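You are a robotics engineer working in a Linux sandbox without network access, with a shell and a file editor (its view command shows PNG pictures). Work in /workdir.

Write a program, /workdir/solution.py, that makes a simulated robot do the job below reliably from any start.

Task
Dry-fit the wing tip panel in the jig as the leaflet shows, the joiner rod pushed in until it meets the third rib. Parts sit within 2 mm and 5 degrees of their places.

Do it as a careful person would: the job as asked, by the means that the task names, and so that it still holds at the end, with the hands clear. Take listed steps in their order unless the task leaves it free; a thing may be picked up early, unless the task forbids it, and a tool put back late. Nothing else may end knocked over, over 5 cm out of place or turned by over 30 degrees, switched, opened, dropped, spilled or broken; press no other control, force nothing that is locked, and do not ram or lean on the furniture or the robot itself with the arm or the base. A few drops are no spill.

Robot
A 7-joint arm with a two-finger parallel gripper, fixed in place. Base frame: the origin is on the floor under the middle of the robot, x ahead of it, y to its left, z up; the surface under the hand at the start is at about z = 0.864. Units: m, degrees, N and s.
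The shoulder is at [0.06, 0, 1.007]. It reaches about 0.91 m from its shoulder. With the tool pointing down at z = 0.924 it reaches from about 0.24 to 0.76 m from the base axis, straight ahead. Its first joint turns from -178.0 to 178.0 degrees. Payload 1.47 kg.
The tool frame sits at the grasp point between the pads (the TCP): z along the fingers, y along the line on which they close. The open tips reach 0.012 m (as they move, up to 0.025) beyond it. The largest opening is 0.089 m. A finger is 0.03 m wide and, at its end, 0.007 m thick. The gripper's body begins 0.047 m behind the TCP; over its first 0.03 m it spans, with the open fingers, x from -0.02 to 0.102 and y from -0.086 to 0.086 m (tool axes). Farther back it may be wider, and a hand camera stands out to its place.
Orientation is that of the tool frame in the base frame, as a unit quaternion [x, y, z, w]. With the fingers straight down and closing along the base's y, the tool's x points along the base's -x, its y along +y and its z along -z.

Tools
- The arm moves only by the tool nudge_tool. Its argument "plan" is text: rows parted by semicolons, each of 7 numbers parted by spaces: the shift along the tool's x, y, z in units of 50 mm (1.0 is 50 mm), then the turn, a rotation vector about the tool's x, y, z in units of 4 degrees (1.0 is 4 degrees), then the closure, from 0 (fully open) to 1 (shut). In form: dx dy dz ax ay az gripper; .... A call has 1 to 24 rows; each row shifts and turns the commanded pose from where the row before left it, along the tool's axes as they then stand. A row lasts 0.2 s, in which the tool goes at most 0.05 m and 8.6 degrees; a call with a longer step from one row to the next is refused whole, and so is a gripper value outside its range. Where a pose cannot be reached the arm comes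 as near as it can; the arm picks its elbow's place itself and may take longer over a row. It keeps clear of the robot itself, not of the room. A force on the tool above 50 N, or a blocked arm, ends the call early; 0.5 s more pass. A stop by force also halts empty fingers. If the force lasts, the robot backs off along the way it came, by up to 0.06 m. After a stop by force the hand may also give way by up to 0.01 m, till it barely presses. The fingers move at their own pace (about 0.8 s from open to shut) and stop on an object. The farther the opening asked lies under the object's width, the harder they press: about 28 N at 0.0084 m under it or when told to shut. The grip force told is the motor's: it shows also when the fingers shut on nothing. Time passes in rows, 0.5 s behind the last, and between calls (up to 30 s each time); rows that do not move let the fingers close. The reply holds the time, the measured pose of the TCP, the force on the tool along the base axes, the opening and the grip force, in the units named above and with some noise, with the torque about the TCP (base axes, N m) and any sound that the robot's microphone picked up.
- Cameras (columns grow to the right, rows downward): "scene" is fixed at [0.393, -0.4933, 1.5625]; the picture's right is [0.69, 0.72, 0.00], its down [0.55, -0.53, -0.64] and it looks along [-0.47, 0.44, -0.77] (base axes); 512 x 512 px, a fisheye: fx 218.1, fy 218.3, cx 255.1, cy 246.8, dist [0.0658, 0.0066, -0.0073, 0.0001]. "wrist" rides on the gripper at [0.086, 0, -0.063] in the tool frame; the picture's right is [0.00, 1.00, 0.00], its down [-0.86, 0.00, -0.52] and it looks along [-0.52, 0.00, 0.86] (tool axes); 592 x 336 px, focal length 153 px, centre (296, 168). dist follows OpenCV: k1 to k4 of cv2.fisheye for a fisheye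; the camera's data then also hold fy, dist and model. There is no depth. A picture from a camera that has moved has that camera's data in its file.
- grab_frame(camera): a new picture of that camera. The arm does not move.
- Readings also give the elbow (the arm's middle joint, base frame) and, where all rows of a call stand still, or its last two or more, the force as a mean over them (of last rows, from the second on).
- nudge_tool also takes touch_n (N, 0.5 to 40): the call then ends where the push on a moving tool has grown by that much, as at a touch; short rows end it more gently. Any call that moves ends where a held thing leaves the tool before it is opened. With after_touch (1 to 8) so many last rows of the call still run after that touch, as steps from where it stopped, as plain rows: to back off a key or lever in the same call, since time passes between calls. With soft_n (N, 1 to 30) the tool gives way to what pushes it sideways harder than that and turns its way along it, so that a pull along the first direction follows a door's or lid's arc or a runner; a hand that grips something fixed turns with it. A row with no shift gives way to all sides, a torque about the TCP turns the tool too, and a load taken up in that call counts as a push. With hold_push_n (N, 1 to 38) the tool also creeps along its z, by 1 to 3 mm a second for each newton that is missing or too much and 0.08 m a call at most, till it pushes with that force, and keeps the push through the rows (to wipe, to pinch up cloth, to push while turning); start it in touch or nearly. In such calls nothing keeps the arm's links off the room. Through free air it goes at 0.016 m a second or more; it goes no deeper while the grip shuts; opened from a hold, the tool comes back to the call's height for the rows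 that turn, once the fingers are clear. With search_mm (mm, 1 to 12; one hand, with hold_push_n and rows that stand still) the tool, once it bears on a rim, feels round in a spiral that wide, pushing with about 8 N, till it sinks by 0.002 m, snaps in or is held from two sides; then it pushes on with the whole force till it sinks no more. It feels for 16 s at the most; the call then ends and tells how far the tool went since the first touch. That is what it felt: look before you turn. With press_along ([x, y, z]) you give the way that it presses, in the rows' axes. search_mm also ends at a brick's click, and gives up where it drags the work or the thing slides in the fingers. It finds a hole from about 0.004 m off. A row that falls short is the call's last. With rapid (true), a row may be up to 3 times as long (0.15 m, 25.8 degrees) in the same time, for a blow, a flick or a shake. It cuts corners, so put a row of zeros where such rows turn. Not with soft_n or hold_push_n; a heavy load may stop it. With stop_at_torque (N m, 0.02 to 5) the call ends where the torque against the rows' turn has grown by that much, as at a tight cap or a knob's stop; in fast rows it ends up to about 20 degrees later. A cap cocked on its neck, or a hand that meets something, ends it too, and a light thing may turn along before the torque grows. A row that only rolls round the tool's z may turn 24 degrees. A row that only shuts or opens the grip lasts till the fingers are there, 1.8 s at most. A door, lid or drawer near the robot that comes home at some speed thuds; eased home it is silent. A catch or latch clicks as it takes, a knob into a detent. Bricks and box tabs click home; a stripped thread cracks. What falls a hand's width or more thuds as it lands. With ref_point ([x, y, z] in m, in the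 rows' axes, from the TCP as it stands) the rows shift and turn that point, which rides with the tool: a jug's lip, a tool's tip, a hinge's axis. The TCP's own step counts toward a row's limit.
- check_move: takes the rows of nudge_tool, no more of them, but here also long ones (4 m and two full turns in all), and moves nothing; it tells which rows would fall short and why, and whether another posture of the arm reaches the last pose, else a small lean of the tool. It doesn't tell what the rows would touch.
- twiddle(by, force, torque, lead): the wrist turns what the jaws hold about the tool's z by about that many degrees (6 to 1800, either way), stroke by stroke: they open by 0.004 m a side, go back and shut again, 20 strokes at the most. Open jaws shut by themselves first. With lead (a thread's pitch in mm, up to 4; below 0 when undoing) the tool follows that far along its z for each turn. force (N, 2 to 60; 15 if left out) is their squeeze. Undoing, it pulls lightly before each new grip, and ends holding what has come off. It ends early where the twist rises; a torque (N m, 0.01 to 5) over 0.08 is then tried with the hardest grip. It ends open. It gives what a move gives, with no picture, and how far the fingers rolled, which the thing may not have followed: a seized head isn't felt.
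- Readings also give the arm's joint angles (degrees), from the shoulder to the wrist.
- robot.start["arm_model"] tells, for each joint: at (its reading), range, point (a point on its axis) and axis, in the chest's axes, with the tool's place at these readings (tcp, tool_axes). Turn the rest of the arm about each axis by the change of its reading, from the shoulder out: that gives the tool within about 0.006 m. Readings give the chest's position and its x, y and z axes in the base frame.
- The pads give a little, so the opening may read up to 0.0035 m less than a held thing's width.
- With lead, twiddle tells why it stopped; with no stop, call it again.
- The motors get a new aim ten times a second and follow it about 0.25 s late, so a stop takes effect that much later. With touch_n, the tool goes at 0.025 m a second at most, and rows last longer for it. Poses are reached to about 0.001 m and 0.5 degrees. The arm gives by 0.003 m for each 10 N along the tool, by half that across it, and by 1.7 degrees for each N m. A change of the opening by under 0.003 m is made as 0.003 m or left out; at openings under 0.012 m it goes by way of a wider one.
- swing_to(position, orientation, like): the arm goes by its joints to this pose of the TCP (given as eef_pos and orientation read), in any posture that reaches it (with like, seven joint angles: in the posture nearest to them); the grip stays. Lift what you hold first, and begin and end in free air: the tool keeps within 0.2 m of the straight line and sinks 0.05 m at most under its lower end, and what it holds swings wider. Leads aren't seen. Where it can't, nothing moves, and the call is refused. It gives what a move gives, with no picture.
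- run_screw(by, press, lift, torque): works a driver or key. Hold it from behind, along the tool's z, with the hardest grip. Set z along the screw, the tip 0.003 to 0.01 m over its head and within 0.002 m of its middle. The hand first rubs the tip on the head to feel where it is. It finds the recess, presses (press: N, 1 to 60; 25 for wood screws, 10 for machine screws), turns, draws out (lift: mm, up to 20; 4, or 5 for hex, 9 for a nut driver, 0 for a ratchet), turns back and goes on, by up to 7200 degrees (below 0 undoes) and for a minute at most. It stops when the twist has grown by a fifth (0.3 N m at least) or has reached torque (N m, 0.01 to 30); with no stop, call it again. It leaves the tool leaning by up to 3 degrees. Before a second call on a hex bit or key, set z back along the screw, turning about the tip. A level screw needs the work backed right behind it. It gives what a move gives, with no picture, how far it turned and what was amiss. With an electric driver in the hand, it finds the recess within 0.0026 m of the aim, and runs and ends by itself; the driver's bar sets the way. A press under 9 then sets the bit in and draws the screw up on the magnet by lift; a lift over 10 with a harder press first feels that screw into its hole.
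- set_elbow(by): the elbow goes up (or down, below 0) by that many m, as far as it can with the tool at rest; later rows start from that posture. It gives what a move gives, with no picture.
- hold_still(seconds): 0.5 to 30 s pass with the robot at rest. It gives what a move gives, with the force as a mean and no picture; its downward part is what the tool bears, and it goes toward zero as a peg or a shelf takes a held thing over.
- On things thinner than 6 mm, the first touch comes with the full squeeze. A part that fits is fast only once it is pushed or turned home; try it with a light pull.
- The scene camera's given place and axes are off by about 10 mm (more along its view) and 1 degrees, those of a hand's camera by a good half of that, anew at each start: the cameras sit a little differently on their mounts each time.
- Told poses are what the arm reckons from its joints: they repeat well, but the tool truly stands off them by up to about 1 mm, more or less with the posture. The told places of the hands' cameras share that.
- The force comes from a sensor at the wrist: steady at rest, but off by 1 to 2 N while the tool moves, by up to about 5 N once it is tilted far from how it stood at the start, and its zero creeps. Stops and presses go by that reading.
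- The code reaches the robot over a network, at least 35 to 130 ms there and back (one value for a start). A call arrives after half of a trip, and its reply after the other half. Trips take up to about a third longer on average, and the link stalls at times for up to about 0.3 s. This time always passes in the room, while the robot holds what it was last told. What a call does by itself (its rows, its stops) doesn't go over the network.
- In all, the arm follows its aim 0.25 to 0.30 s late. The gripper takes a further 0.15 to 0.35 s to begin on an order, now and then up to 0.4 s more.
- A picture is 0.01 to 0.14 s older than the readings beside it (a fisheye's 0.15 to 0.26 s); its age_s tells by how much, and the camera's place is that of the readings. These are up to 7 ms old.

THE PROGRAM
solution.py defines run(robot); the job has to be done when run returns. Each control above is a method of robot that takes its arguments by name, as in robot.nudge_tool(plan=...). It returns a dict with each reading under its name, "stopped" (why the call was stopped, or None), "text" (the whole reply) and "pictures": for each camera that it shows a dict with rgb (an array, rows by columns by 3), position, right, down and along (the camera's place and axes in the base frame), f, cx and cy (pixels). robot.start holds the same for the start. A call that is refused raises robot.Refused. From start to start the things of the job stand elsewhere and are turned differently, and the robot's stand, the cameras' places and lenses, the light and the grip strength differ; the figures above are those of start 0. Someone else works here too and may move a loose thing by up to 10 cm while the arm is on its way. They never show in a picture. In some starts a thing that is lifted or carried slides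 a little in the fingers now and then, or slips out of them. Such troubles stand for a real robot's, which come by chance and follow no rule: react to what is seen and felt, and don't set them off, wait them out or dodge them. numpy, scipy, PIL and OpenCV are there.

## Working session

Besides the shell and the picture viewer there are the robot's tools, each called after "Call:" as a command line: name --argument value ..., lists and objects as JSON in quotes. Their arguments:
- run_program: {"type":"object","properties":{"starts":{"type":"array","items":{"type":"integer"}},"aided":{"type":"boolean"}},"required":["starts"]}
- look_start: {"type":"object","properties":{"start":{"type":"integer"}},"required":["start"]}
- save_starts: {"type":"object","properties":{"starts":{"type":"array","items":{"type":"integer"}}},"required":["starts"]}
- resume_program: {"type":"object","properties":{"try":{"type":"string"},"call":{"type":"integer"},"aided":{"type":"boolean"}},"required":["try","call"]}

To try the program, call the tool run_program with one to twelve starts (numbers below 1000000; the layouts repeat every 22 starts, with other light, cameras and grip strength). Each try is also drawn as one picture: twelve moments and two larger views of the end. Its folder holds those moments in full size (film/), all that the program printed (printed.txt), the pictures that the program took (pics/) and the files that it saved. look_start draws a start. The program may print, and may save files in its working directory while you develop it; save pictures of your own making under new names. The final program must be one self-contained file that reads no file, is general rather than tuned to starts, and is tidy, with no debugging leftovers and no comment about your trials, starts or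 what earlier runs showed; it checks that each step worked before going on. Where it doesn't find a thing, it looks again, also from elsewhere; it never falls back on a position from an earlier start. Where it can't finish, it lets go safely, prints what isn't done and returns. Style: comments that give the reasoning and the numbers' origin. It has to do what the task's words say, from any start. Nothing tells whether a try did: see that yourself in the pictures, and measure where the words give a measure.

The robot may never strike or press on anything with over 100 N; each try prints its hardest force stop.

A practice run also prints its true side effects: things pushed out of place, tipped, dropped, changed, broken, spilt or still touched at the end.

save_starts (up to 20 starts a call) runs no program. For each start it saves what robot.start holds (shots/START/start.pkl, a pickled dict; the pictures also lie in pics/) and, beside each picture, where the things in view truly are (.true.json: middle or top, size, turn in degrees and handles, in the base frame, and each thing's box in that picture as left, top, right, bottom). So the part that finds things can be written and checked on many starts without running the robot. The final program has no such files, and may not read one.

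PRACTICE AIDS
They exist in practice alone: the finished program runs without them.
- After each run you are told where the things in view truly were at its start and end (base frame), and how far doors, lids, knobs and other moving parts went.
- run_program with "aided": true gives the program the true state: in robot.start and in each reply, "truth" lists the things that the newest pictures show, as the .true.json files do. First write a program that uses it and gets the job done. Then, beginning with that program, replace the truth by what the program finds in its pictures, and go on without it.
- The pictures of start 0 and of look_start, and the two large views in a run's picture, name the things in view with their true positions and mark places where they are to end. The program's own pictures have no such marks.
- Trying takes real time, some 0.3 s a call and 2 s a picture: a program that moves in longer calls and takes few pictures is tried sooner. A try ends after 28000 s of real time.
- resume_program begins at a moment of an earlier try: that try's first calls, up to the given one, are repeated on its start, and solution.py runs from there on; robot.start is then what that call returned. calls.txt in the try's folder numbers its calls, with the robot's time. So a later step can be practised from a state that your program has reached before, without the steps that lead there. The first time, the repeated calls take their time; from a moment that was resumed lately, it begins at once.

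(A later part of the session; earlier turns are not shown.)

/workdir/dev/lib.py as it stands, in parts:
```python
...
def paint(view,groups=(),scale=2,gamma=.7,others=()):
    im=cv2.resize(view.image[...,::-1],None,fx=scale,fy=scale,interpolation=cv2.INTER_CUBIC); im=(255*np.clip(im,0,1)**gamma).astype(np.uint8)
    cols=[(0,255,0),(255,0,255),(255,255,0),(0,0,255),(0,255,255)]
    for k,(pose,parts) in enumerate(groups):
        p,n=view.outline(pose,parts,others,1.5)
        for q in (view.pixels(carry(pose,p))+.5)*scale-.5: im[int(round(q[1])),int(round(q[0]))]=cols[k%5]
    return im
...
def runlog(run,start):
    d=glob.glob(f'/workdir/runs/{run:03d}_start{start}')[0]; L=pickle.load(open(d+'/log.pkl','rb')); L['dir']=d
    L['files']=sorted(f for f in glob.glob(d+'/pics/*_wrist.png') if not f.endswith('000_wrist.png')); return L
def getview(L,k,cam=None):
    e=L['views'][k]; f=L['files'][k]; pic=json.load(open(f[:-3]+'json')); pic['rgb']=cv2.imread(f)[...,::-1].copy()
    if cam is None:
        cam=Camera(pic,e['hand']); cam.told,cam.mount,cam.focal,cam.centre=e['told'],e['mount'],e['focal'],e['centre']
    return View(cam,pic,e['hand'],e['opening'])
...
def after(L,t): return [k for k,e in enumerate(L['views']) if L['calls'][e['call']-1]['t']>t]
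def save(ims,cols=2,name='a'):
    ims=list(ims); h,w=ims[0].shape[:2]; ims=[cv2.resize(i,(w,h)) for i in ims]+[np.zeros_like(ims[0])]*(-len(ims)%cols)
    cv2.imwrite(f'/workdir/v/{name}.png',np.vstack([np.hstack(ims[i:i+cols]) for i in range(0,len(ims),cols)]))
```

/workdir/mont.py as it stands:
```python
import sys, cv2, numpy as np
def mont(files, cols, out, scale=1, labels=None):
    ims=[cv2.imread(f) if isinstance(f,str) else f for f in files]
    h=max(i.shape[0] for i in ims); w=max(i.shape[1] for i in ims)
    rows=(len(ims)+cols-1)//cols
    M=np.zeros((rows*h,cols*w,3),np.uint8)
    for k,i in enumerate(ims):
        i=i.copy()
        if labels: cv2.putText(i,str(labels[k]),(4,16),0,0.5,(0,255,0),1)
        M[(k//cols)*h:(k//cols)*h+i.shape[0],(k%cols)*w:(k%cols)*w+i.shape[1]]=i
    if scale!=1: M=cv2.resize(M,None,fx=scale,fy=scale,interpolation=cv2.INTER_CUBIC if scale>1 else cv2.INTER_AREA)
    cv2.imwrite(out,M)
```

```bash
cd /workdir && cat > dev/notes.sh <<'E'
#!/bin/bash
# notes.sh RUN START [from-pattern] [lines]: the notes in short
f=$(printf "/workdir/runs/%03d_start%s/notes.txt" $1 $2)
awk -v p="${3:-DROPPED}" '$0 ~ p {on=1} on' $f | grep -v "^   stand\|^   part\|^   jig\|^ *File \|^ *~\|^ *\^\|^Traceback\|^$\|^During\|^    self\.\|^    raise\|^    arm\.\|^    job\.\|^    if \|^    stopped" | sed 's/\(seek .*\] [0-9.]*\) \[.*/\1/; s/  */ /g; s/\[ /[/g; s/\([0-9]\.[0-9]\)[0-9] /\1 /g' | cut -c1-150 | head -${4:-60}
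E
chmod +x dev/notes.sh; for s in 38 42; do echo == $s; dev/notes.sh 30 $s; done
```

```text
== 38
DROPPED the main spar slipped out of the fingers
 look over [-3.4 -175.5 57.9 0.7 0. 0. ] t 66.7 search 0
 seek [-3.4 -185.2 6.3 0.7 0.6 76.31] 0.48
 off the bed [-28.4 -87.7 4.8 0.7 0.6 0. ] 76.31
 grab [-142.5 0. -2.8 180. 0. 0. ] 29.2 9
 drag [30. 0. 0. -0. 0. 0.] [28.9 0.4 -2.0 -179.9 -0.0 -0.11] [-1.2 1.2 4.1] None
 look over [26.5 -184.8 6.3 0.7 0. 0. ] t 110.0 search 1
 seek [16.1 -183.3 3.4 -1.0 -0.1 87.86] 0.57
 off the bed [-8.9 -85.8 1.9 -1.0 -0.1 0. ] 87.86
 grab [142.5 0. -2.3 180. 0. 0. ] 29.1 0
 grip 18.1 [0.1 0. 0.2] [-0.1 -0.2 -0.5 0.1 -0.1 -0.17]
 down True 2.1 [-0.1 -0.7 2.0 -0.0 0.0 0.13] [-0.1 0. -0.1 ]
 look over [7.5 -97.5 1.5 0. 0. 0. ] t 160.9 search 2
 seek [7.2 -97.9 0.5 0.1 -0.1 76.36] 0.53
 off the bed [-17.7 -0.4 -0.9 0.1 -0.1 0. ] 76.36
 under 8.5 21.8 False [-0.1 0.3 0.1 0.1 0.2 0.06] [0. -0.1 -0.2]
 scoop 0.0 [-0.2 -0.2 -0.2]
 look over [7.2 -97.9 0.5 0.1 0. 0. ] t 206.4 search 3
 seek [7.1 -90.6 0.4 0.0 -0.1 80.11] 0.38
 seek [7.0 -90.6 0.2 0.0 -0.2 76.18] 0.38
 seek [7.1 -91.1 -0.3 -0.0 -0.2 74.99] 0.39
 look over [7.1 -91.1 -0.3 -0.0 0. 0. ] t 212.1 search 4
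 seek [7.2 -90.0 1.2 -0.0 -0.2 76.92] 0.39
 seek [7.2 -90.0 1.2 -0.0 -0.1 77.14] 0.4
 seek [7.2 -90.0 1.2 -0.0 -0.2 76.92] 0.39
 off the bed [-17.7 7.4 -0.2 -0.0 -0.1 -0. ] 77.14
 grab [-28.5 -0. -4.2 180. 0. 0. ] 24.2 140
 drag [30. -0. 0. 0. 0. 0.] [29.4 0.2 1.1 179.9 0. 0. ] [-1.9 0.9 4.8] None
 look over [37.2 -90.0 1.2 -0.0 0. 0. ] t 288.5 search 5
 seek [23.9 -89.0 1.2 -0.1 -0.0 75.92] 0.37
 seek [23.9 -89.0 1.3 -0.1 -0.1 76.15] 0.38
 seek [24.0 -89.0 1.3 -0.1 -0.1 76.22] 0.38
 off the bed [-0.9 8.4 -0.1 -0.1 -0.1 0. ] 76.22
 grab [142.5 0. -4.0 180. 0. 0. ] 24.2 88
 drag [30. 0. -0. -0. 0. 0.] [30.2 -0.6 0.8 179.9 -0.1 0.04] [-1.2 1.3 2.2] None
 look over [54.0 -89.1 1.3 -0.1 0. 0. ] t 336.3 search 6
 seek [43.2 -88.7 0.6 -0.1 -0.0 83.09] 0.38
 seek [43.4 -88.5 1.4 -0.2 0.0 88.35] 0.38
 seek [43.4 -88.9 -0.1 -0.3 0.1 74.49] 0.38
 off the bed [18.4 8.5 -1.6 -0.3 0.1 0. ] 74.49
 grab [142.5 0. -4.8 -0. 0. 0. ] 24.1 12
 grip 23.9 [0. 0.1 0.3] [0.0 0.6 5.0 0.0 0.0 0.11]
 look over [43.4 -88.9 -0.1 -0.3 0. 0. ] t 382.7 search 7
 seek [43.4 -88.3 0.7 -0.3 -0.0 79.95] 0.4
 seek [43.4 -88.3 0.4 -0.2 -0.0 76.75] 0.39
 seek [43.4 -88.3 0.4 -0.2 -0.0 76.75] 0.39
 off the bed [18.4 9.1 -0.7 -0.3 -0.0 0. ] 79.95
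 grab [142.5 0. -3.6 0. 0. 0. ] 24.2 12
 drag [30. 0. 0. 0. 0. 0.] [29.7 0.0 1.5 179.8 -0.0 -0.11] [-1.5 1.2 3. ] None
 look over [73.4 -88.5 0.7 -0.3 0. 0. ] t 431.3 search 8
 seek [61.7 -87.3 0.6 -0.5 0.0 76.07] 0.43
 seek [61.5 -87.3 0.6 -0.5 0.0 77.99] 0.44
 seek [61.6 -87.3 0.8 -0.5 0.0 78.15] 0.44
 off the bed [36.5 10.1 -0.8 -0.5 0.0 -0. ] 77.99
 grab [133. 0. -4.0 0. 0. 0. ] 29.2 0
 grip 28.8 [0. 0.1 0.1] [0.4 0.3 20.9 -0.0 0.0 0.11]
<run_path>.Dropped: the main spar slipped out of the fingers
<run_path>.Trouble: the main spar could not be brought back
== 42
DROPPED the main spar slipped out of the fingers
 look over [57.4 -179.1 58.1 10.8 0. 0. ] t 65.9 search 0
 seek [58.1 -187.5 3.2 10.2 -0.0 88.39] 0.62
 off the bed [33.1 -90. 1.7 10.2 -0.0 0. ] 88.39
 grab [114. 0. -2.4 -0. 0. 0. ] 24.0 4
 drag [30. -0. 0. -0. 0. 0.] [29.6 -0.1 0.9 -179.8 -0.1 -0.08] [-1.4 0.5 3.3] None
 look over [87.6 -182.1 3.2 10.2 0. 0. ] t 108.5 search 1
 seek [71.8 -183.7 3.1 10.3 0.0 88.3 ] 0.65
 off the bed [46.8 -86.2 1.6 10.3 0.0 0. ] 88.3
 grab [142.5 0. -2.6 0. 0. 0. ] 24.0 3
 drag [30. 0. -0. 0. 0. 0.] [29.7 -0.1 1.2 -179.9 0. 0. ] [-1.2 0.6 3.3] None
 look over [101.3 -178.3 3.1 10.3 0. 0. ] t 152.0 search 2
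 seek [89.6 -179.0 3.5 10.3 -0.0 88.96] 0.66
 off the bed [64.6 -81.5 2.0 10.3 -0.0 0. ] 88.96
 grab [133. 0. -2.3 0. 0. 0. ] 29.0 0
 grip 18.0 [0.4 0.2 0.2] [-0.1 -0.5 -0.1 0.1 0.0 0.11]
 down True 1.2 [-0. -0.2 1.2 -0.0 0.0 0.02] [0.1 -0.7 1.1 ]
 look over [17. -97.5 1.5 -0. 0. 0. ] t 201.5 search 3
 seek [17.2 -97.2 0.5 -0.0 0.0 77.19] 0.53
 off the bed [-7.8 0.3 -0.9 -0.0 0.0 0. ] 77.19
 under 7.3 20.0 False [0.0 0.2 -0.1 0.0 0.1 0.09] [0.3 0.5 0.1]
 scoop 0.0 [-0.2 0.1 -0.2]
 look over [17.2 -97.2 0.5 -0.0 0. 0. ] t 242.7 search 4
 seek [17.0 -91.7 0.8 -0.4 -0.0 82.05] 0.47
 seek [17.0 -92.0 0.1 -0.4 -0.1 76.56] 0.47
 seek [17.0 -92.0 0.1 -0.4 -0.1 76.47] 0.47
 look over [17.0 -91.7 0.8 -0.4 0. 0. ] t 248.3 search 5
 seek [17.0 -91.6 1.9 -0.5 0.0 78.09] 0.47
 seek [17.0 -91.6 1.9 -0.4 0.0 78.14] 0.47
 seek [17.1 -92.3 0.5 -0.5 0.2 72.12] 0.48
 off the bed [-7.8 5.1 -0.9 -0.5 0.2 -0. ] 72.12
 grab [142.5 0. -5.4 180. 0. 0. ] 24.0 90
 grip 24.1 [0. -0.1 1. ] [0.2 -1.0 4.8 -0.1 -0.0 -0.11]
 look over [17.1 -92.3 0.5 -0.5 0. 0. ] t 323.5 search 6
 seek [16.1 -92.2 -0.1 -0.2 -0.5 74.2 ] 0.48
 seek [17.1 -91.9 0.2 -0.2 -0.2 77.83] 0.48
 off the bed [-7.8 5.5 -1.2 -0.2 -0.2 0. ] 77.83
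 grab [142.5 -0. -3.5 180. 0. 0. ] 24.2 99
 drag [30. 0. -0. 0. 0. 0.] [30.5 0.1 1.6 179.6 -0.1 -0.32] [-1. 0.2 2.9] None
 look over [47.1 -92.1 0.2 -0.2 0. 0. ] t 372.2 search 7
 seek [34.5 -89.5 1.6 -0.4 0.0 78.03] 0.39
 seek [34.5 -89.3 2.3 -0.3 -0.3 77.94] 0.4
 seek [34.5 -89.3 2.3 -0.3 -0.3 78.03] 0.39
 look over [34.5 -89.3 2.3 -0.3 0. 0. ] t 376.6 search 8
 seek [34.6 -89.7 0.8 -0.5 0.0 76.79] 0.37
 seek [34.6 -89.7 0.8 -0.4 0.0 76.92] 0.37
 seek [34.6 -89.7 0.8 -0.5 0.0 76.79] 0.37
 off the bed [9.6 7.7 -0.6 -0.5 0.0 0. ] 76.79
 grab [142.5 0. -4.4 -0. 0. 0. ] 24.2 44
 drag [30. 0. 0. -0. 0. 0.] [29.8 0.3 1.2 179.7 0.0 -0.15] [-1.2 0.5 3.6] None
 look over [64.6 -90.0 0.8 -0.5 0. 0. ] t 454.6 search 9
 seek [52.4 -88.0 1.0 -0.5 0.0 77.28] 0.41
 seek [52.4 -88.0 1.1 -0.5 0.0 77.01] 0.41
 seek [52.4 -88.0 1.0 -0.6 0.1 77.09] 0.41
 off the bed [27.4 9.4 -0.4 -0.5 0.0 0. ] 77.01
 grab [142.5 0. -4.3 -0. 0. 0. ] 29.2 0
 grip 18.0 [-0.1 0.4 0.5] [0.0 0.0 -1.0 0.2 0. 0. ]
 down True 4.3 [0.6 -1.6 4.2 -0.0 0.1 0.02] [-0.0 -0.0 1. ]
<run_path>.Dropped: the main spar slipped out of the fingers
<run_path>.Trouble: the main spar could not be brought back
```

```bash
cd /workdir && for s in 41 47; do echo == $s; dev/notes.sh 30 $s | grep -v "^ down\|^ press\|^ sweep\|^ in hand\|^ heights\|^ post\|^ guides"; done; dev/notes.sh 30 41 "KEEP edge" | head -50
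```

```text
== 41
DROPPED the main spar slipped out of the fingers
 look over [10.9 -190.6 58.3 -2. 0. 0. ] t 66.8 search 0
 seek [11.6 -190.0 10.7 -1.8 -0.0 0.05] 0.55
 off the bed [-13.3 -92.5 9.2 -1.8 -0.0 0. ] 0.05
 grab [0. 0. -4.9 180. 0. 0. ] 14.0 0
 grip 2.8 [-0.1 0.2 0.1] [0.1 0.1 0.1 -0.1 0.2 0.01]
 look over [10.8 -190.5 3.5 0.5 0. 0. ] t 114.8 search 1
main spar stand [-1.0 -0.0 0.9 -0.0 0.6 0.63] 0.69
 grip 2.8 [0. 0. 0.] [-0.0 0.1 -0.2 -0.0 0.2 -0.09]
KEEP spar t 165.0
trailing edge stand [1.2 0.2 1.2 0.2 0.0 -0.74] 0.79
 grip 26.0 [0.2 -0.2 0. ] [-0.5 -0.4 0.0 0.2 0.1 -0.19]
KEEP edge t 212.7
rib 2 of the holder stand [-0.5 -0.0 -0.3 -0.0 0.0 0.19] 0.82
['rib 2 of the holder', 'rib 5 of the holder', 'rib 1 of the holder', 'rib 3 of the holder', 'rib 4 of the holder', 'rib 6 of the holder']
rib 2 of the holder stand [0.1 -0.1 0.2 0.0 -0.1 0.33] 0.83
 grip 2.8 [-0.1 0.2 0.1] [0.1 -0.3 1.0 0.1 -0.0 0.14]
DROPPED the rib 2 of the holder slipped out of the fingers
 look over [275.4 -19.2 64.8 75.6 0. 0. ] t 250.3 search 2
 seek [287.4 -22.6 1.8 75.3 -0.3 93.95] 0.38
 seek [287.4 -22.8 1.7 75.3 -0.8 91.5 ] 0.38
 seek [287.6 -22.9 1.6 75.3 -0.9 89.79] 0.38
 look over [287.6 -22.9 1.6 75.3 0. 0. ] t 253.6 search 3
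 seek [287. -22.2 3.1 75.5 -0.6 90.25] 0.41
 seek [286.9 -22.4 3.1 75.5 -0.9 89.7 ] 0.41
 seek [287. -22.2 3.1 75.5 -0.6 90.25] 0.41
 off the bed [261.9 76.0 1.6 75.5 -0.9 0. ] 89.7
 grab [51.3 5.0 -1.6 0. 0. 0. ] 27.9 0
 grip 0.0 [0. 0.4 2.2] [0.0 0.4 0.6 -0.0 0.3 0.09]
 look over [286.9 -22.4 3.1 75.5 0. 0. ] t 329.2 search 4
 seek [288.1 -22.9 0.7 78.0 0.3 88.83] 0.41
 seek [288.1 -22.9 0.7 78.0 0.2 88.22] 0.42
 seek [288.1 -22.9 0.7 78.0 0.3 88.25] 0.42
 look over [288.1 -22.9 0.7 78.0 0. 0. ] t 333.0 search 5
 seek [287.6 -21.4 5.5 78.6 -0.7 92.81] 0.38
 seek [287.6 -21.5 5.5 78.6 -0.6 92.85] 0.38
 seek [287.6 -21.5 5.4 78.7 -0.8 92.63] 0.38
 off the bed [262.6 76.9 3.9 78.7 -0.8 -0. ] 92.63
 grab [46.6 4.3 -1.9 0. 0. 0. ] 29.4 0
 grip 0.0 [-0.1 0. 0.4] [0.2 -0. -0.3 0.0 0.1 0.03]
 look over [287.6 -21.5 5.4 78.7 0. 0. ] t 408.5 search 6
 seek [288.0 -22.9 1.1 78.0 0.4 89.39] 0.41
 seek [288.0 -22.9 1.1 78.0 0.0 88.87] 0.42
== 47
DROPPED the main spar slipped out of the fingers
 look over [-37.6 -182.4 57.9 -2.4 0. 0. ] t 65.5 search 0
 seek [-38. -175.6 3.0 -1.4 -0.1 -91.01] 0.54
 off the bed [-13. -78.1 1.5 178.5 0.1 0. ] -91.01
 grab [142.5 0. -2.6 0. 0. 0. ] 24.0 18
 drag [30. 0. 0. 0. 0. 0.] [29.4 0.3 0.9 0.0 -0.0 -0.11] [1. -0.5 3.4] None
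 look over [-67.9 -174.8 3.0 -1.4 0. 0. ] t 108.6 search 1
 seek [-60.4 -175. 3. -1.4 -0.1 -91.06] 0.52
 off the bed [-35.4 -77.5 1.5 178.5 0.1 0. ] -91.06
 grab [142.5 0. -2.7 -0. 0. 0. ] 29.0 0
 grip 18.1 [0. 0.1 0.1] [0.1 0.0 -0.5 -0.0 -0.0 -0.11]
 look over [-42.5 -97.5 1.5 180. 0. 0. ] t 162.6 search 2
 seek [-33.4 -110.7 -0.0 -179.2 -0.7 27.36] 0.51
 off the bed [-58.4 -13.2 -1.5 -179.2 -0.7 0. ] 27.36
 grab [142.5 0. -3.3 0. 0. 0. ] 16.9 8
 grip 16.8 [-0.4 -0.6 0.6] [-0.1 0.4 3.4 -0.1 0.0 -0.15]
 look over [-33.4 -110.7 -0.0 -179.2 0. 0. ] t 202.9 search 3
 seek [-40.9 -111.0 -6.9 -179.0 -0.0 0.15] 0.51
 off the bed [-65.9 -13.5 -8.4 -179.0 -0.0 0. ] 0.15
 grab [142.5 -0. -4.7 -0. 0. 0. ] 9.0 5
 grip 2.7 [-0.2 0.2 0.4] [0.5 0.1 0.8 0.0 0. 0. ]
 look over [-32.7 -182.6 3.5 178.3 0. 0. ] t 251.7 search 4
main spar stand [-0.3 -0.1 0.3 -0.2 -0.1 0.26] 0.78
 grip 2.7 [0.1 0.1 0.1] [-0.2 -0.3 0.6 -0.1 0. 0. ]
KEEP spar t 311.5
trailing edge stand [0.1 0.2 0.3 0.1 -0.3 -0.03] 0.81
 grip 26.0 [-0.4 0.4 0. ] [-0.5 -0.2 -0.3 0.1 0. 0. ]
KEEP edge t 356.5
rib 2 of the holder stand [-0.0 0.0 -0.3 -0.0 0.0 0.09] 0.84
['rib 2 of the holder', 'rib 5 of the holder', 'rib 1 of the holder', 'rib 3 of the holder', 'rib 4 of the holder', 'rib 6 of the holder']
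rib 2 of the holder stand [0.0 0.1 -0.3 -0. 0.0 0.24] 0.86
 grip 2.7 [-0.8 0.4 -0.4] [-0.2 0.1 -0.3 -0.2 -0.2 -0.1 ]
DROPPED the rib 2 of the holder slipped out of the fingers
 look over [296.0 -101.2 66.7 104.0 0. 0. ] t 389.3 search 5
 seek [284.7 -104.1 1.3 105.5 0.1 -91.85] 0.43
 seek [284.6 -104.0 1.3 105.5 0.1 -91.47] 0.43
KEEP edge t 212.7
rib 2 of the holder stand [-0.5 -0.0 -0.3 -0.0 0.0 0.19] 0.82
['rib 2 of the holder', 'rib 5 of the holder', 'rib 1 of the holder', 'rib 3 of the holder', 'rib 4 of the holder', 'rib 6 of the holder']
rib 2 of the holder stand [0.1 -0.1 0.2 0.0 -0.1 0.33] 0.83
 grip 2.8 [-0.1 0.2 0.1] [0.1 -0.3 1.0 0.1 -0.0 0.14]
DROPPED the rib 2 of the holder slipped out of the fingers
 look over [275.4 -19.2 64.8 75.6 0. 0. ] t 250.3 search 2
 seek [287.4 -22.6 1.8 75.3 -0.3 93.95] 0.38
 seek [287.4 -22.8 1.7 75.3 -0.8 91.5 ] 0.38
 seek [287.6 -22.9 1.6 75.3 -0.9 89.79] 0.38
 look over [287.6 -22.9 1.6 75.3 0. 0. ] t 253.6 search 3
 seek [287. -22.2 3.1 75.5 -0.6 90.25] 0.41
 seek [286.9 -22.4 3.1 75.5 -0.9 89.7 ] 0.41
 seek [287. -22.2 3.1 75.5 -0.6 90.25] 0.41
 off the bed [261.9 76.0 1.6 75.5 -0.9 0. ] 89.7
 grab [51.3 5.0 -1.6 0. 0. 0. ] 27.9 0
 grip 0.0 [0. 0.4 2.2] [0.0 0.4 0.6 -0.0 0.3 0.09]
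 look over [286.9 -22.4 3.1 75.5 0. 0. ] t 329.2 search 4
 seek [288.1 -22.9 0.7 78.0 0.3 88.83] 0.41
 seek [288.1 -22.9 0.7 78.0 0.2 88.22] 0.42
 seek [288.1 -22.9 0.7 78.0 0.3 88.25] 0.42
 look over [288.1 -22.9 0.7 78.0 0. 0. ] t 333.0 search 5
 seek [287.6 -21.4 5.5 78.6 -0.7 92.81] 0.38
 seek [287.6 -21.5 5.5 78.6 -0.6 92.85] 0.38
 seek [287.6 -21.5 5.4 78.7 -0.8 92.63] 0.38
 off the bed [262.6 76.9 3.9 78.7 -0.8 -0. ] 92.63
 grab [46.6 4.3 -1.9 0. 0. 0. ] 29.4 0
 grip 0.0 [-0.1 0. 0.4] [0.2 -0. -0.3 0.0 0.1 0.03]
 look over [287.6 -21.5 5.4 78.7 0. 0. ] t 408.5 search 6
 seek [288.0 -22.9 1.1 78.0 0.4 89.39] 0.41
 seek [288.0 -22.9 1.1 78.0 0.0 88.87] 0.42
 seek [288.0 -22.9 1.1 78.0 0.0 88.83] 0.42
 off the bed [263.0 75.5 -0.3 78.0 0.0 0. ] 88.87
 grab [65.3 6.8 -2.5 0. 0. 0. ] 24.3 0
 grip 13.2 [-0.1 0. 0.5] [-0.1 0.4 -0.4 0.0 -0.0 -0.14]
 down True 1.4 [0.2 -0.0 1.4 -0.1 0.0 0.25] [0.0 -0.3 0.7 ]
 look over [34.6 -98.5 1.5 -0. 0. 0. ] t 468.5 search 7
 seek [34.1 -93.7 1.5 -5.0 -0.1 79.93] 0.46
 seek [34.1 -93.7 1.5 -5.0 -0.1 79.93] 0.46
 seek [34.1 -93.7 1.8 -4.9 -0.6 78.94] 0.47
 look over [34.1 -93.7 1.8 -4.9 0. 0. ] t 475.0 search 8
 seek [34.0 -93.9 0.7 -4.8 -0.3 80.48] 0.48
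 seek [34.0 -93.9 0.7 -4.8 -0.3 80.49] 0.48
 seek [34.0 -93.9 0.7 -4.8 -0.3 80.49] 0.48
 off the bed [9.0 4.5 -0.7 -4.8 -0.3 0. ] 80.48
 grab [60.6 6.0 -4.1 180. 0. 0. ] 21.0 111
 drag [30. 0. 0. -0. 0. 0.] [29.7 0.5 1.0 -179.9 -0.1 -0.21] [-1.9 0.8 4.9] None
 look over [63.9 -96.5 0.7 -4.8 0. 0. ] t 554.3 search 9
 seek [50.6 -94.1 0.9 -4.4 0.0 80.64] 0.48
 seek [50.5 -94.1 0.8 -4.4 0.0 80.89] 0.47
```

```bash
cd /workdir && cat dev/slips.py; grep -H "Dropped\|DROPPED\|slipped" runs/02[0-7]_*/notes.txt | cut -c1-140 | sort -u | head -40; ls runs | cut -d_ -f1 | uniq -c | tail -12
```

```text
# slips.py run [starts]: true in-hand drift while carrying, and things that moved by themselves
exec(open('/workdir/dev/lib.py').read())
import os
def carried(L):
    base=None; out=[]; prev={}
    for k,c in enumerate(L['calls']):
        h=handof(c); T=c.get('truth') or []
        closed=c['grasp_force']>8
        if closed and base is None and c['grip_width']>.0015:
            near=[t for t in T if any(w in t['name'] for w in ('spar','edge','rib','block','rod')) and 'holder' not in t['name']]
            def d(t):
                q=carry(inv(h),1000*np.array(t['centre'])); return abs(q[1])*4+abs(q[0])*.3+abs(q[2])*.3
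            if near:
                t=min(near,key=d); base=(t['name'],carry(inv(h),1000*np.array(t['centre'])),1000*np.array(t['centre']),t['tilt']); last=base[1]; lastc=base[2]
        elif base is not None and not closed: base=None
        elif base is not None:
            same=[t for t in T if t['name']==base[0]]
            if not same: continue
            t=min(same,key=lambda t:norm(carry(inv(h),1000*np.array(t['centre']))-last)); q=carry(inv(h),1000*np.array(t['centre']))
            if norm(q-last)>2.2:
                print(f"   call {k} t {c['t']} {base[0]} moved in hand {q-last} total {q-base[1]} tilt {t['tilt']} w {c['grip_width']} hz {h[2,3]:.0f} {str(c['stopped'])[:70]}"); last=q
def moved(L):
    prev={}
    for k,c in enumerate(L['calls']):
        h=handof(c)
        for t in c.get('truth') or []:
            n=t['name']; p=1000*np.array(t['centre'])
            if ' rib' in n or 'yaw' not in t or 'sheet' in n: continue
            if n in prev and norm(p-prev[n][0])>6 and c['grasp_force']<8 and not prev[n][1]: print(f"   call {k} t {c['t']} MOVED {n} by {p-prev[n][0]} yaw {prev[n][2]}->{t['yaw']} hand dist {norm(h[:3,3]-prev[n][0]):.0f}")
            prev[n]=(p,c['grasp_force']>=8,t['yaw'])
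run=int(sys.argv[1])
for d in sorted(glob.glob(f'/workdir/runs/{run:03d}_start*'),key=lambda d:int(d.split('start')[1])):
    n=int(d.split('start')[1])
    if sys.argv[2:] and str(n) not in sys.argv[2:]: continue
    L=runlog(run,n); notes=open(d+'/notes.txt').read()
    print(n, 'last', [l for l in notes.splitlines() if 'KEEP' in l][-1:], 'gave up',notes.count('GAVE UP'),'pecks',notes.count('peck'), notes.strip().splitlines()[-1][:90] if 'Traceback' in notes else '')
    carried(L); moved(L)
runs/027_start16/notes.txt:DROPPED the rib 3 of the holder slipped out of the fingers
runs/027_start30/notes.txt:DROPPED the rib 4 of the holder slipped out of the fingers
runs/027_start44/notes.txt:DROPPED the rib 6 of the holder slipped out of the fingers
      1 019
      1 020
      8 021
      6 022
      1 023
      8 024
      4 025
      1 026
     12 027
     10 028
      2 029
      8 030
```

```bash
cd /workdir && dev/notes.sh 30 46 | grep -v "^ look" | head -50; dev/notes.sh 30 45 | grep -v "^ look" | head -40
```

```text
DROPPED the main spar slipped out of the fingers
 seek [26.0 -171.4 6.0 -0.9 -1.0 -68.18] 0.46
 seek [26.0 -171.4 6.0 -0.9 -1.0 -68.18] 0.45
 seek [25.1 -174.8 -3.6 -0.9 -0.9 47.13] 0.39
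 seek [26.0 -171.2 6.2 -0.9 -1.0 -68.21] 0.45
 seek [24.9 -175.7 -4.5 -0.9 -0.9 41.87] 0.39
 seek [-3.3 -250.6 -2.1 1.8 -1.9 -42.11] 0.34
 off the bed [51.0 -73.7 4.7 179.0 1.0 0. ] -68.21
 grab [142.5 0. -8.0 0. 0. 0. ] 28.8 20
 grip 18.4 [-0.1 0.4 1. ] [0. 0.1 0.4 0.0 0.0 0.11]
 down True 4.6 [0.2 -3.0 4.6 0.1 0.0 0.43] [-0.0 -0.6 0.2 ]
 seek [-41.7 -117.8 -15.2 -179.9 -0.1 90.34] 0.4
 seek [3.5 -124.6 -5.6 -174.9 7.3 42.44] 0.34
 seek [-41.7 -117.6 -14.7 -179.8 0.1 89.97] 0.4
 seek [-41.8 -117.5 -14.6 -179.9 -0.0 90.57] 0.48
 off the bed [-66.8 -20.0 -16.1 -179.9 -0.0 0. ] 90.57
 grab [142.5 0. -0.9 -0. 0. 0. ] 24.0 3
 drag [30. -0. 0. -0. 0. 0.] [30.2 -3.6 0.7 -0.1 -0.1 0.04] [0.8 -1. 3. ] None
 seek [-60.6 -116.8 -14.7 -179.8 0.0 90.47] 0.48
 off the bed [-85.6 -19.3 -16.2 -179.8 0.0 0. ] 90.47
 grab [133. 0. -0.8 0. 0. 0. ] 29.0 0
 grip 18.1 [-0.3 0.3 0. ] [-0.2 0.2 0.2 -0.0 -0.1 0.19]
 down True -0.7 [-0.4 -0.2 -0.7 0.1 -0.1 0.32] [-0.1 0.1 0.4 ]
 seek [16.8 -98.5 0.6 0.6 -0.0 77.9 ] 0.53
 off the bed [-8.1 -1.0 -0.8 0.6 -0.0 0. ] 77.9
 under 9.6 23.3 False [-0.2 0.0 -0.4 0.0 -0.1 0.12] [-0.2 1.4 -0.8]
 scoop 0.0 [-0.3 1.4 -1. ]
 seek [16.3 -115.4 -14.6 -0.2 0.1 -90.95] 0.37
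 seek [30.7 -127.5 -16.3 1.0 -0.3 -38.44] 0.33
 seek [16.2 -115.2 -14.4 -0.1 -0.0 -90.79] 0.37
 seek [16.0 -115.3 -14.7 -0.2 0.0 -90.66] 0.37
 seek [-6.8 -231.9 8.9 8.5 -7.3 -49.55] 0.38
 seek [-20.7 -233.6 7.4 5.3 -4.5 -49.44] 0.37
 seek [30.8 -217.8 3.7 -3.2 -0.0 91.7 ] 0.32
 seek [30.8 -217.8 3.7 -3.2 -0.0 91.7 ] 0.32
 seek [34.4 -218.0 3.7 -3.2 0.1 -88.13] 0.32
 seek [37.7 -218.6 3.4 -3.0 -0.2 91.21] 0.32
 seek [36.8 -218.4 3.6 -3.1 -0.1 91.39] 0.33
 seek [36.1 -218.4 3.6 -3.1 -0.2 91.65] 0.33
 off the bed [11.8 -120.9 2.1 -3.1 -0.1 0. ] 91.39
 grab [142.5 0. -2.0 180. 0. 0. ] 29.0 5
 drag [30. 0. 0. 0. 0. 0.] [-0.4 0.0 -3.8 179.6 -0.1 0.05] [-0.2 -0.1 0. ] None
 seek [33.9 -218.6 2.6 -3.2 0.1 91.45] 0.33
 seek [31.7 -218.5 2.7 -3.2 0.0 91.49] 0.33
 seek [16.1 -115.1 -14.8 -0.2 0.0 -91.4 ] 0.33
 off the bed [8.9 -121.1 1.1 -3.2 0.1 0. ] 91.45
 grab [142.5 0. -2.6 180. 0. 0. ] 29.0 6
 drag [30. 0. 0. -0. 0. 0.] [29.2 -7.6 1.7 179.9 -0.0 -0.1 ] [-1.1 1. 2.2] None
DROPPED the main spar slipped out of the fingers
 seek [34.1 -174.8 3.1 -4.2 0.0 -91.27] 0.56
 off the bed [59.1 -77.3 1.6 175.7 -0.0 0. ] -91.27
 grab [-142.5 -0. -2.4 180. 0. 0. ] 24.0 3
 drag [30. 0. 0. 0. 0. 0.] [29.8 0.5 1.3 -0.1 0.0 0.1 ] [0.2 -0.4 0.6] None
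 seek [15.2 -172.5 3.5 -4.2 0.0 -90.93] 0.53
 off the bed [40.2 -75.0 2.0 175.7 -0.0 0. ] -90.93
 grab [142.5 0. -2.2 0. 0. 0. ] 24.0 4
 drag [30. 0. 0. 0. 0. 0.] [29.9 -0.0 0.7 0.1 -0.0 -0.1 ] [1. -1.2 3.4] None
 seek [-8.5 -169.6 3.4 -4.2 0.0 -90.82] 0.48
 seek [-8.5 -169.6 3.3 -4.2 0.0 -90.86] 0.48
 seek [-8.5 -169.7 3.3 -4.2 0.0 88.86] 0.42
 off the bed [16.4 -72.1 1.9 175.7 -0.0 0. ] -90.82
 grab [123.5 0. -2.2 -0. 0. 0. ] 29.0 0
 grip 18.0 [-0.1 0.1 -0.1] [0.3 0.1 -0.1 -0.2 0.2 0.01]
 down True 1.1 [0.2 -0.6 1.0 0.0 -0.1 -0.02] [0.1 -0. 0.5 ]
 seek [-23.7 -98.2 1.1 -179.6 0.0 -77.79] 0.56
 off the bed [1.2 -0.7 -0.3 0.3 -0.0 -0. ] -77.79
 under 9.1 22.6 False [-0.6 -0.0 -0.5 -0.1 0.1 -0.11] [0. 0.2 -0.2]
 scoop 3.2 [-13.9 -17. 1.8]
 down True 5.7 [-0.2 -0.5 5.6 -0.1 0.0 -0.09] [-0.2 -0.0 -0.4 ]
 sweep [0. 1.5 0. 0. 0. 0. ] False [0.1 -0.4 -0.1 ]
 down True 3.2 [-0.1 -0.4 3.1 -0.1 0.0 -0.09] [0.0 0.3 -0.4 ]
 sweep [0. 0. 0. 0. 0. 1.] False [-0.1 -0.2 0.2 ]
 down True 1.5 [-0.5 -0.4 1.4 -0.1 -0.0 -0.2 ] [0.0 -0.2 0. ]
main spar stand [-0.2 0.0 0.6 0.0 0.0 0.19] 0.75
 grip 2.7 [0.3 -0.2 -0.2] [-0.3 0.2 0.2 -0.0 -0.0 -0.21]
 in hand [0.0 0.1 -0.1 -0.1 0.1 -0.07] 0.9 2.7 jig [-0.1 0.2 0.0 -0.0 0.1 0.01]
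 post [-0.0 -0.4 16.7 0.1 -0.2 0.05]
 down True 0.3 [0.2 -0.5 0.3 0.0 -0.1 -0.1 ] [0.1 -0. 0.6 ]
 press (-100, -39.5, 17.4)
 down True 0.1 [0.1 0.4 0.0 -0.0 -0.0 -0.03] [-0.1 -0.1 0.3 ]
 press (100, -39.5, 17.4)
 down True 0.2 [-0.0 0.2 0.1 0.0 0.0 -0.02] [0.3 -0.0 0.4 ]
 heights [0.1 0.2]
KEEP spar t 311.5
trailing edge stand [0.1 -0.3 0.6 -0.0 0.1 -0.08] 0.81
 grip 26.0 [0.2 -0.2 -0.1] [0.6 0.2 -0.4 0.0 -0.2 -0.01]
 in hand [0.4 0.0 0.9 -0.5 -0.7 0.1 ] 0.8 26.0 jig [0.3 0.0 0.1 0.0 0.0 -0.01]
 down True 1.7 [-0.4 0.2 1.7 7.1 0.3 0.19] [0.4 -0. 0.9 ]
```

```bash
cd /workdir && dev/notes.sh 30 45 "KEEP edge" 200 | grep -v "^ look" | head -70 | cut -c1-110; cat > /tmp/a.py <<'E'
exec(open('/workdir/dev/lib.py').read())
L=runlog(30,45)
ks=after(L,311)[:2]+after(L,600)[:2]
save([paint(getview(L,k),scale=2) for k in ks])
E
python3 /tmp/a.py
```

```text
KEEP edge t 366.0
rib 2 of the holder stand [0.4 -0.2 0.4 -0.0 -0.0 0.27] 0.81
['rib 2 of the holder', 'rib 5 of the holder', 'rib 1 of the holder', 'rib 3 of the holder', 'rib 4 of the hol
rib 2 of the holder stand [-0.0 -0.1 0.4 0.0 0.0 0.35] 0.78
 grip 2.7 [0.5 -0.1 -0.1] [-0.1 0.3 -0.3 -0.1 -0.0 -0.24]
DROPPED the rib 2 of the holder slipped out of the fingers
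 seek [293.7 -40.8 10.7 107.3 -5.2 0.05] 0.41
 seek [293.7 -40.8 10.6 107.3 -5.3 0.05] 0.41
 seek [293.7 -40.8 10.7 107.3 -5.2 0.05] 0.41
 off the bed [268.7 57.7 9.2 107.3 -5.2 -0. ] 0.05
 grab [-0. 0. -2.0 0. 0. 0. ] 14.0 0
 grip 2.7 [0.9 -0.2 -0.3] [0.3 0.1 0.7 -0.1 -0.0 0.1 ]
 down True 0.4 [-0.1 0.3 0.4 0.3 0.0 0.19] [0.2 -0.3 0.5 ]
rib 2 of the holder stand [0.2 0.1 0.4 0.0 0.0 0.36] 0.79
 grip 2.7 [0.9 -0.7 -0.1] [0.0 0.1 -0.2 -0.0 -0.0 -0. ]
 in hand [0.0 -0.0 -0.0 -0.0 0. -0.06] 0.9 2.7 jig [0.1 0.2 -0.1 0.0 0.0 -0.01]
 slot [-1.2 0.1 -0.21] 0.8 notch [-0.0 -0.4 -0.16] 0.76
 down True 8.7 [-0.2 0.0 8.6 2.2 -0.1 0.12] [0.1 0. 0.2 ]
 sweep [0. 2. 0. 0. 0. 0.] False [0.2 -0.2 2.4 ]
 down True 8.8 [-0.2 -0.1 8.7 2.6 -0.2 0.11] [-0.0 0.0 0.7 ]
 sweep [2. 0. 0. 0. 0. 0.] False [0.9 0.0 2.5 ]
 down True 8.7 [0.4 0.3 8.7 2.6 -0.1 0.12] [-0.1 0.1 1.1 ]
 sweep [0. 3. 0. 0. 0. 0.] True [1.2 -0.4 2.3 ]
 down True 8.7 [0.4 0.7 8.6 2.6 -0.2 0.11] [0.7 -0.3 1.1 ]
 sweep [3. 0. 0. 0. 0. 0.] True [0.0 0.0 1. ]
 down True 8.8 [0.5 0.7 8.7 2.6 -0.2 0.11] [-0.0 0.3 0.5 ]
 GAVE UP
 in hand [-0.0 0.0 -0.1 0.0 0.0 0.1 ] 0.9 2.7 jig [0.1 0.2 0.0 -0.0 0.0 0.02]
 slot [-1.4 0.1 -0.17] 0.8 notch [0.0 -0.3 -0.08] 0.91
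 down True 8.8 [-0.4 0.2 8.8 2.6 -0.0 0.14] [0.2 0.2 0.3 ]
 sweep [0. 2. 0. 0. 0. 0.] False [0.3 -0.0 2.5 ]
 down True 8.5 [-0.3 -0.5 8.5 2.4 -0.1 0.13] [0.3 0.2 1.1 ]
 sweep [2. 0. 0. 0. 0. 0.] False [0.9 0.0 2.9 ]
 down True 8.7 [0.5 0.1 8.6 2.5 -0.0 0.14] [0.0 0.5 1.2 ]
 sweep [0. 3. 0. 0. 0. 0.] True [0.9 0.0 0.5 ]
 down True 8.6 [0.4 0.4 8.6 2.3 -0.2 0.23] [0.6 0.2 0. ]
 sweep [3. 0. 0. 0. 0. 0.] True [-0.2 -0.1 2. ]
 down True 8.5 [0.5 0.5 8.5 2.3 -0.0 -0.26] [-0.0 0.3 0.9 ]
 GAVE UP
 down True 0.5 [-0.2 -0.3 0.4 0.0 -0.0 -0.29] [0.1 -0.2 0.2 ]
rib 2 of the holder stand [0.0 -0.1 0.3 -0.0 0.0 0.24] 0.82
 grip 2.7 [0.5 0.1 -0.5] [0.2 -0.0 0.2 -0.0 0.1 0.06]
 in hand [0.2 -0.0 -0.1 0.0 0.0 0.04] 0.9 2.7 jig [0.1 -0.1 0.0 0.0 0.0 -0. ]
 slot [-1.7 0.1 -0.19] 0.8 notch [0.1 -0.3 -0.17] 0.87
 down True 8.3 [-0.0 0.3 8.3 2.4 -0.1 -0.02] [0.0 0.3 0.2 ]
 sweep [0. 2. 0. 0. 0. 0.] False [0.2 0.2 2.8 ]
 down True 8.5 [-0.2 -0.4 8.5 2.4 -0.1 -0.02] [0.0 0.2 1.5 ]
 sweep [2. 0. 0. 0. 0. 0.] False [-1.0 0.1 2.4 ]
 down True 8.3 [-0.4 0.0 8.3 2.4 -0.1 -0.02] [-0.2 0.2 1. ]
 sweep [0. 3. 0. 0. 0. 0.] True [0.3 0.0 0.2 ]
 down True 8.5 [-0.7 0.9 8.4 2.2 -0.0 0.09] [0.0 -0.0 0.3 ]
 sweep [3. 0. 0. 0. 0. 0.] False [-0.9 -0.7 2.2 ]
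 down True 8.3 [-0.3 0.5 8.2 2.6 -0.0 -0.02] [0.1 -0.4 0.7 ]
 GAVE UP
 in hand [-0.0 0. -0.1 -0. 0.0 -0.02] 0.9 2.7 jig [0.2 -0.2 -0.1 0.0 0.0 0.02]
 slot [-0.9 0.0 -0.18] 0.7 notch [0.1 -0.3 -0.28] 0.74
 down True 8.1 [-0.5 0.3 8.1 2.5 -0.1 -0. ] [-0. 0.2 0.3 ]
 sweep [0. 2. 0. 0. 0. 0.] True [-0.3 1.4 1.9 ]
 down True 8.0 [-0.5 -0.2 8.0 2.5 -0.1 -0. ] [-0.0 1.0 1.2 ]
 sweep [2. 0. 0. 0. 0. 0.] False [0.3 0.5 2.9 ]
 down True 8.2 [0.5 -0.3 8.1 2.4 -0.0 0. ] [-0.4 0.5 1.4 ]
 sweep [0. 3. 0. 0. 0. 0.] True [-0.2 1.1 2.1 ]
 down True 8.2 [-0.2 -0.4 8.1 2.4 0.0 0.01] [-0.2 1.2 1.1 ]
 sweep [3. 0. 0. 0. 0. 0.] False [-0.4 0.9 2.5 ]
 down True 8.2 [0.0 -0.5 8.2 2.3 -0.0 -0.04] [-0.4 0.7 1.5 ]
 GAVE UP
 down True 0.3 [-0.1 -0.5 0.3 -0.0 -0.0 -0.08] [0.2 -0.7 0. ]
rib 2 of the holder stand [-0.0 0.0 0.4 0. 0.0 0.3 ] 0.8
 grip 2.7 [0.3 0.2 -0.1] [0.3 0. -0.0 -0.0 -0.0 -0.07]
 in hand [-0.0 -0.0 -0.1 0.0 0.0 0.05] 0.9 2.7 jig [0.2 0.0 -0.0 0.0 0.0 0.03]
```

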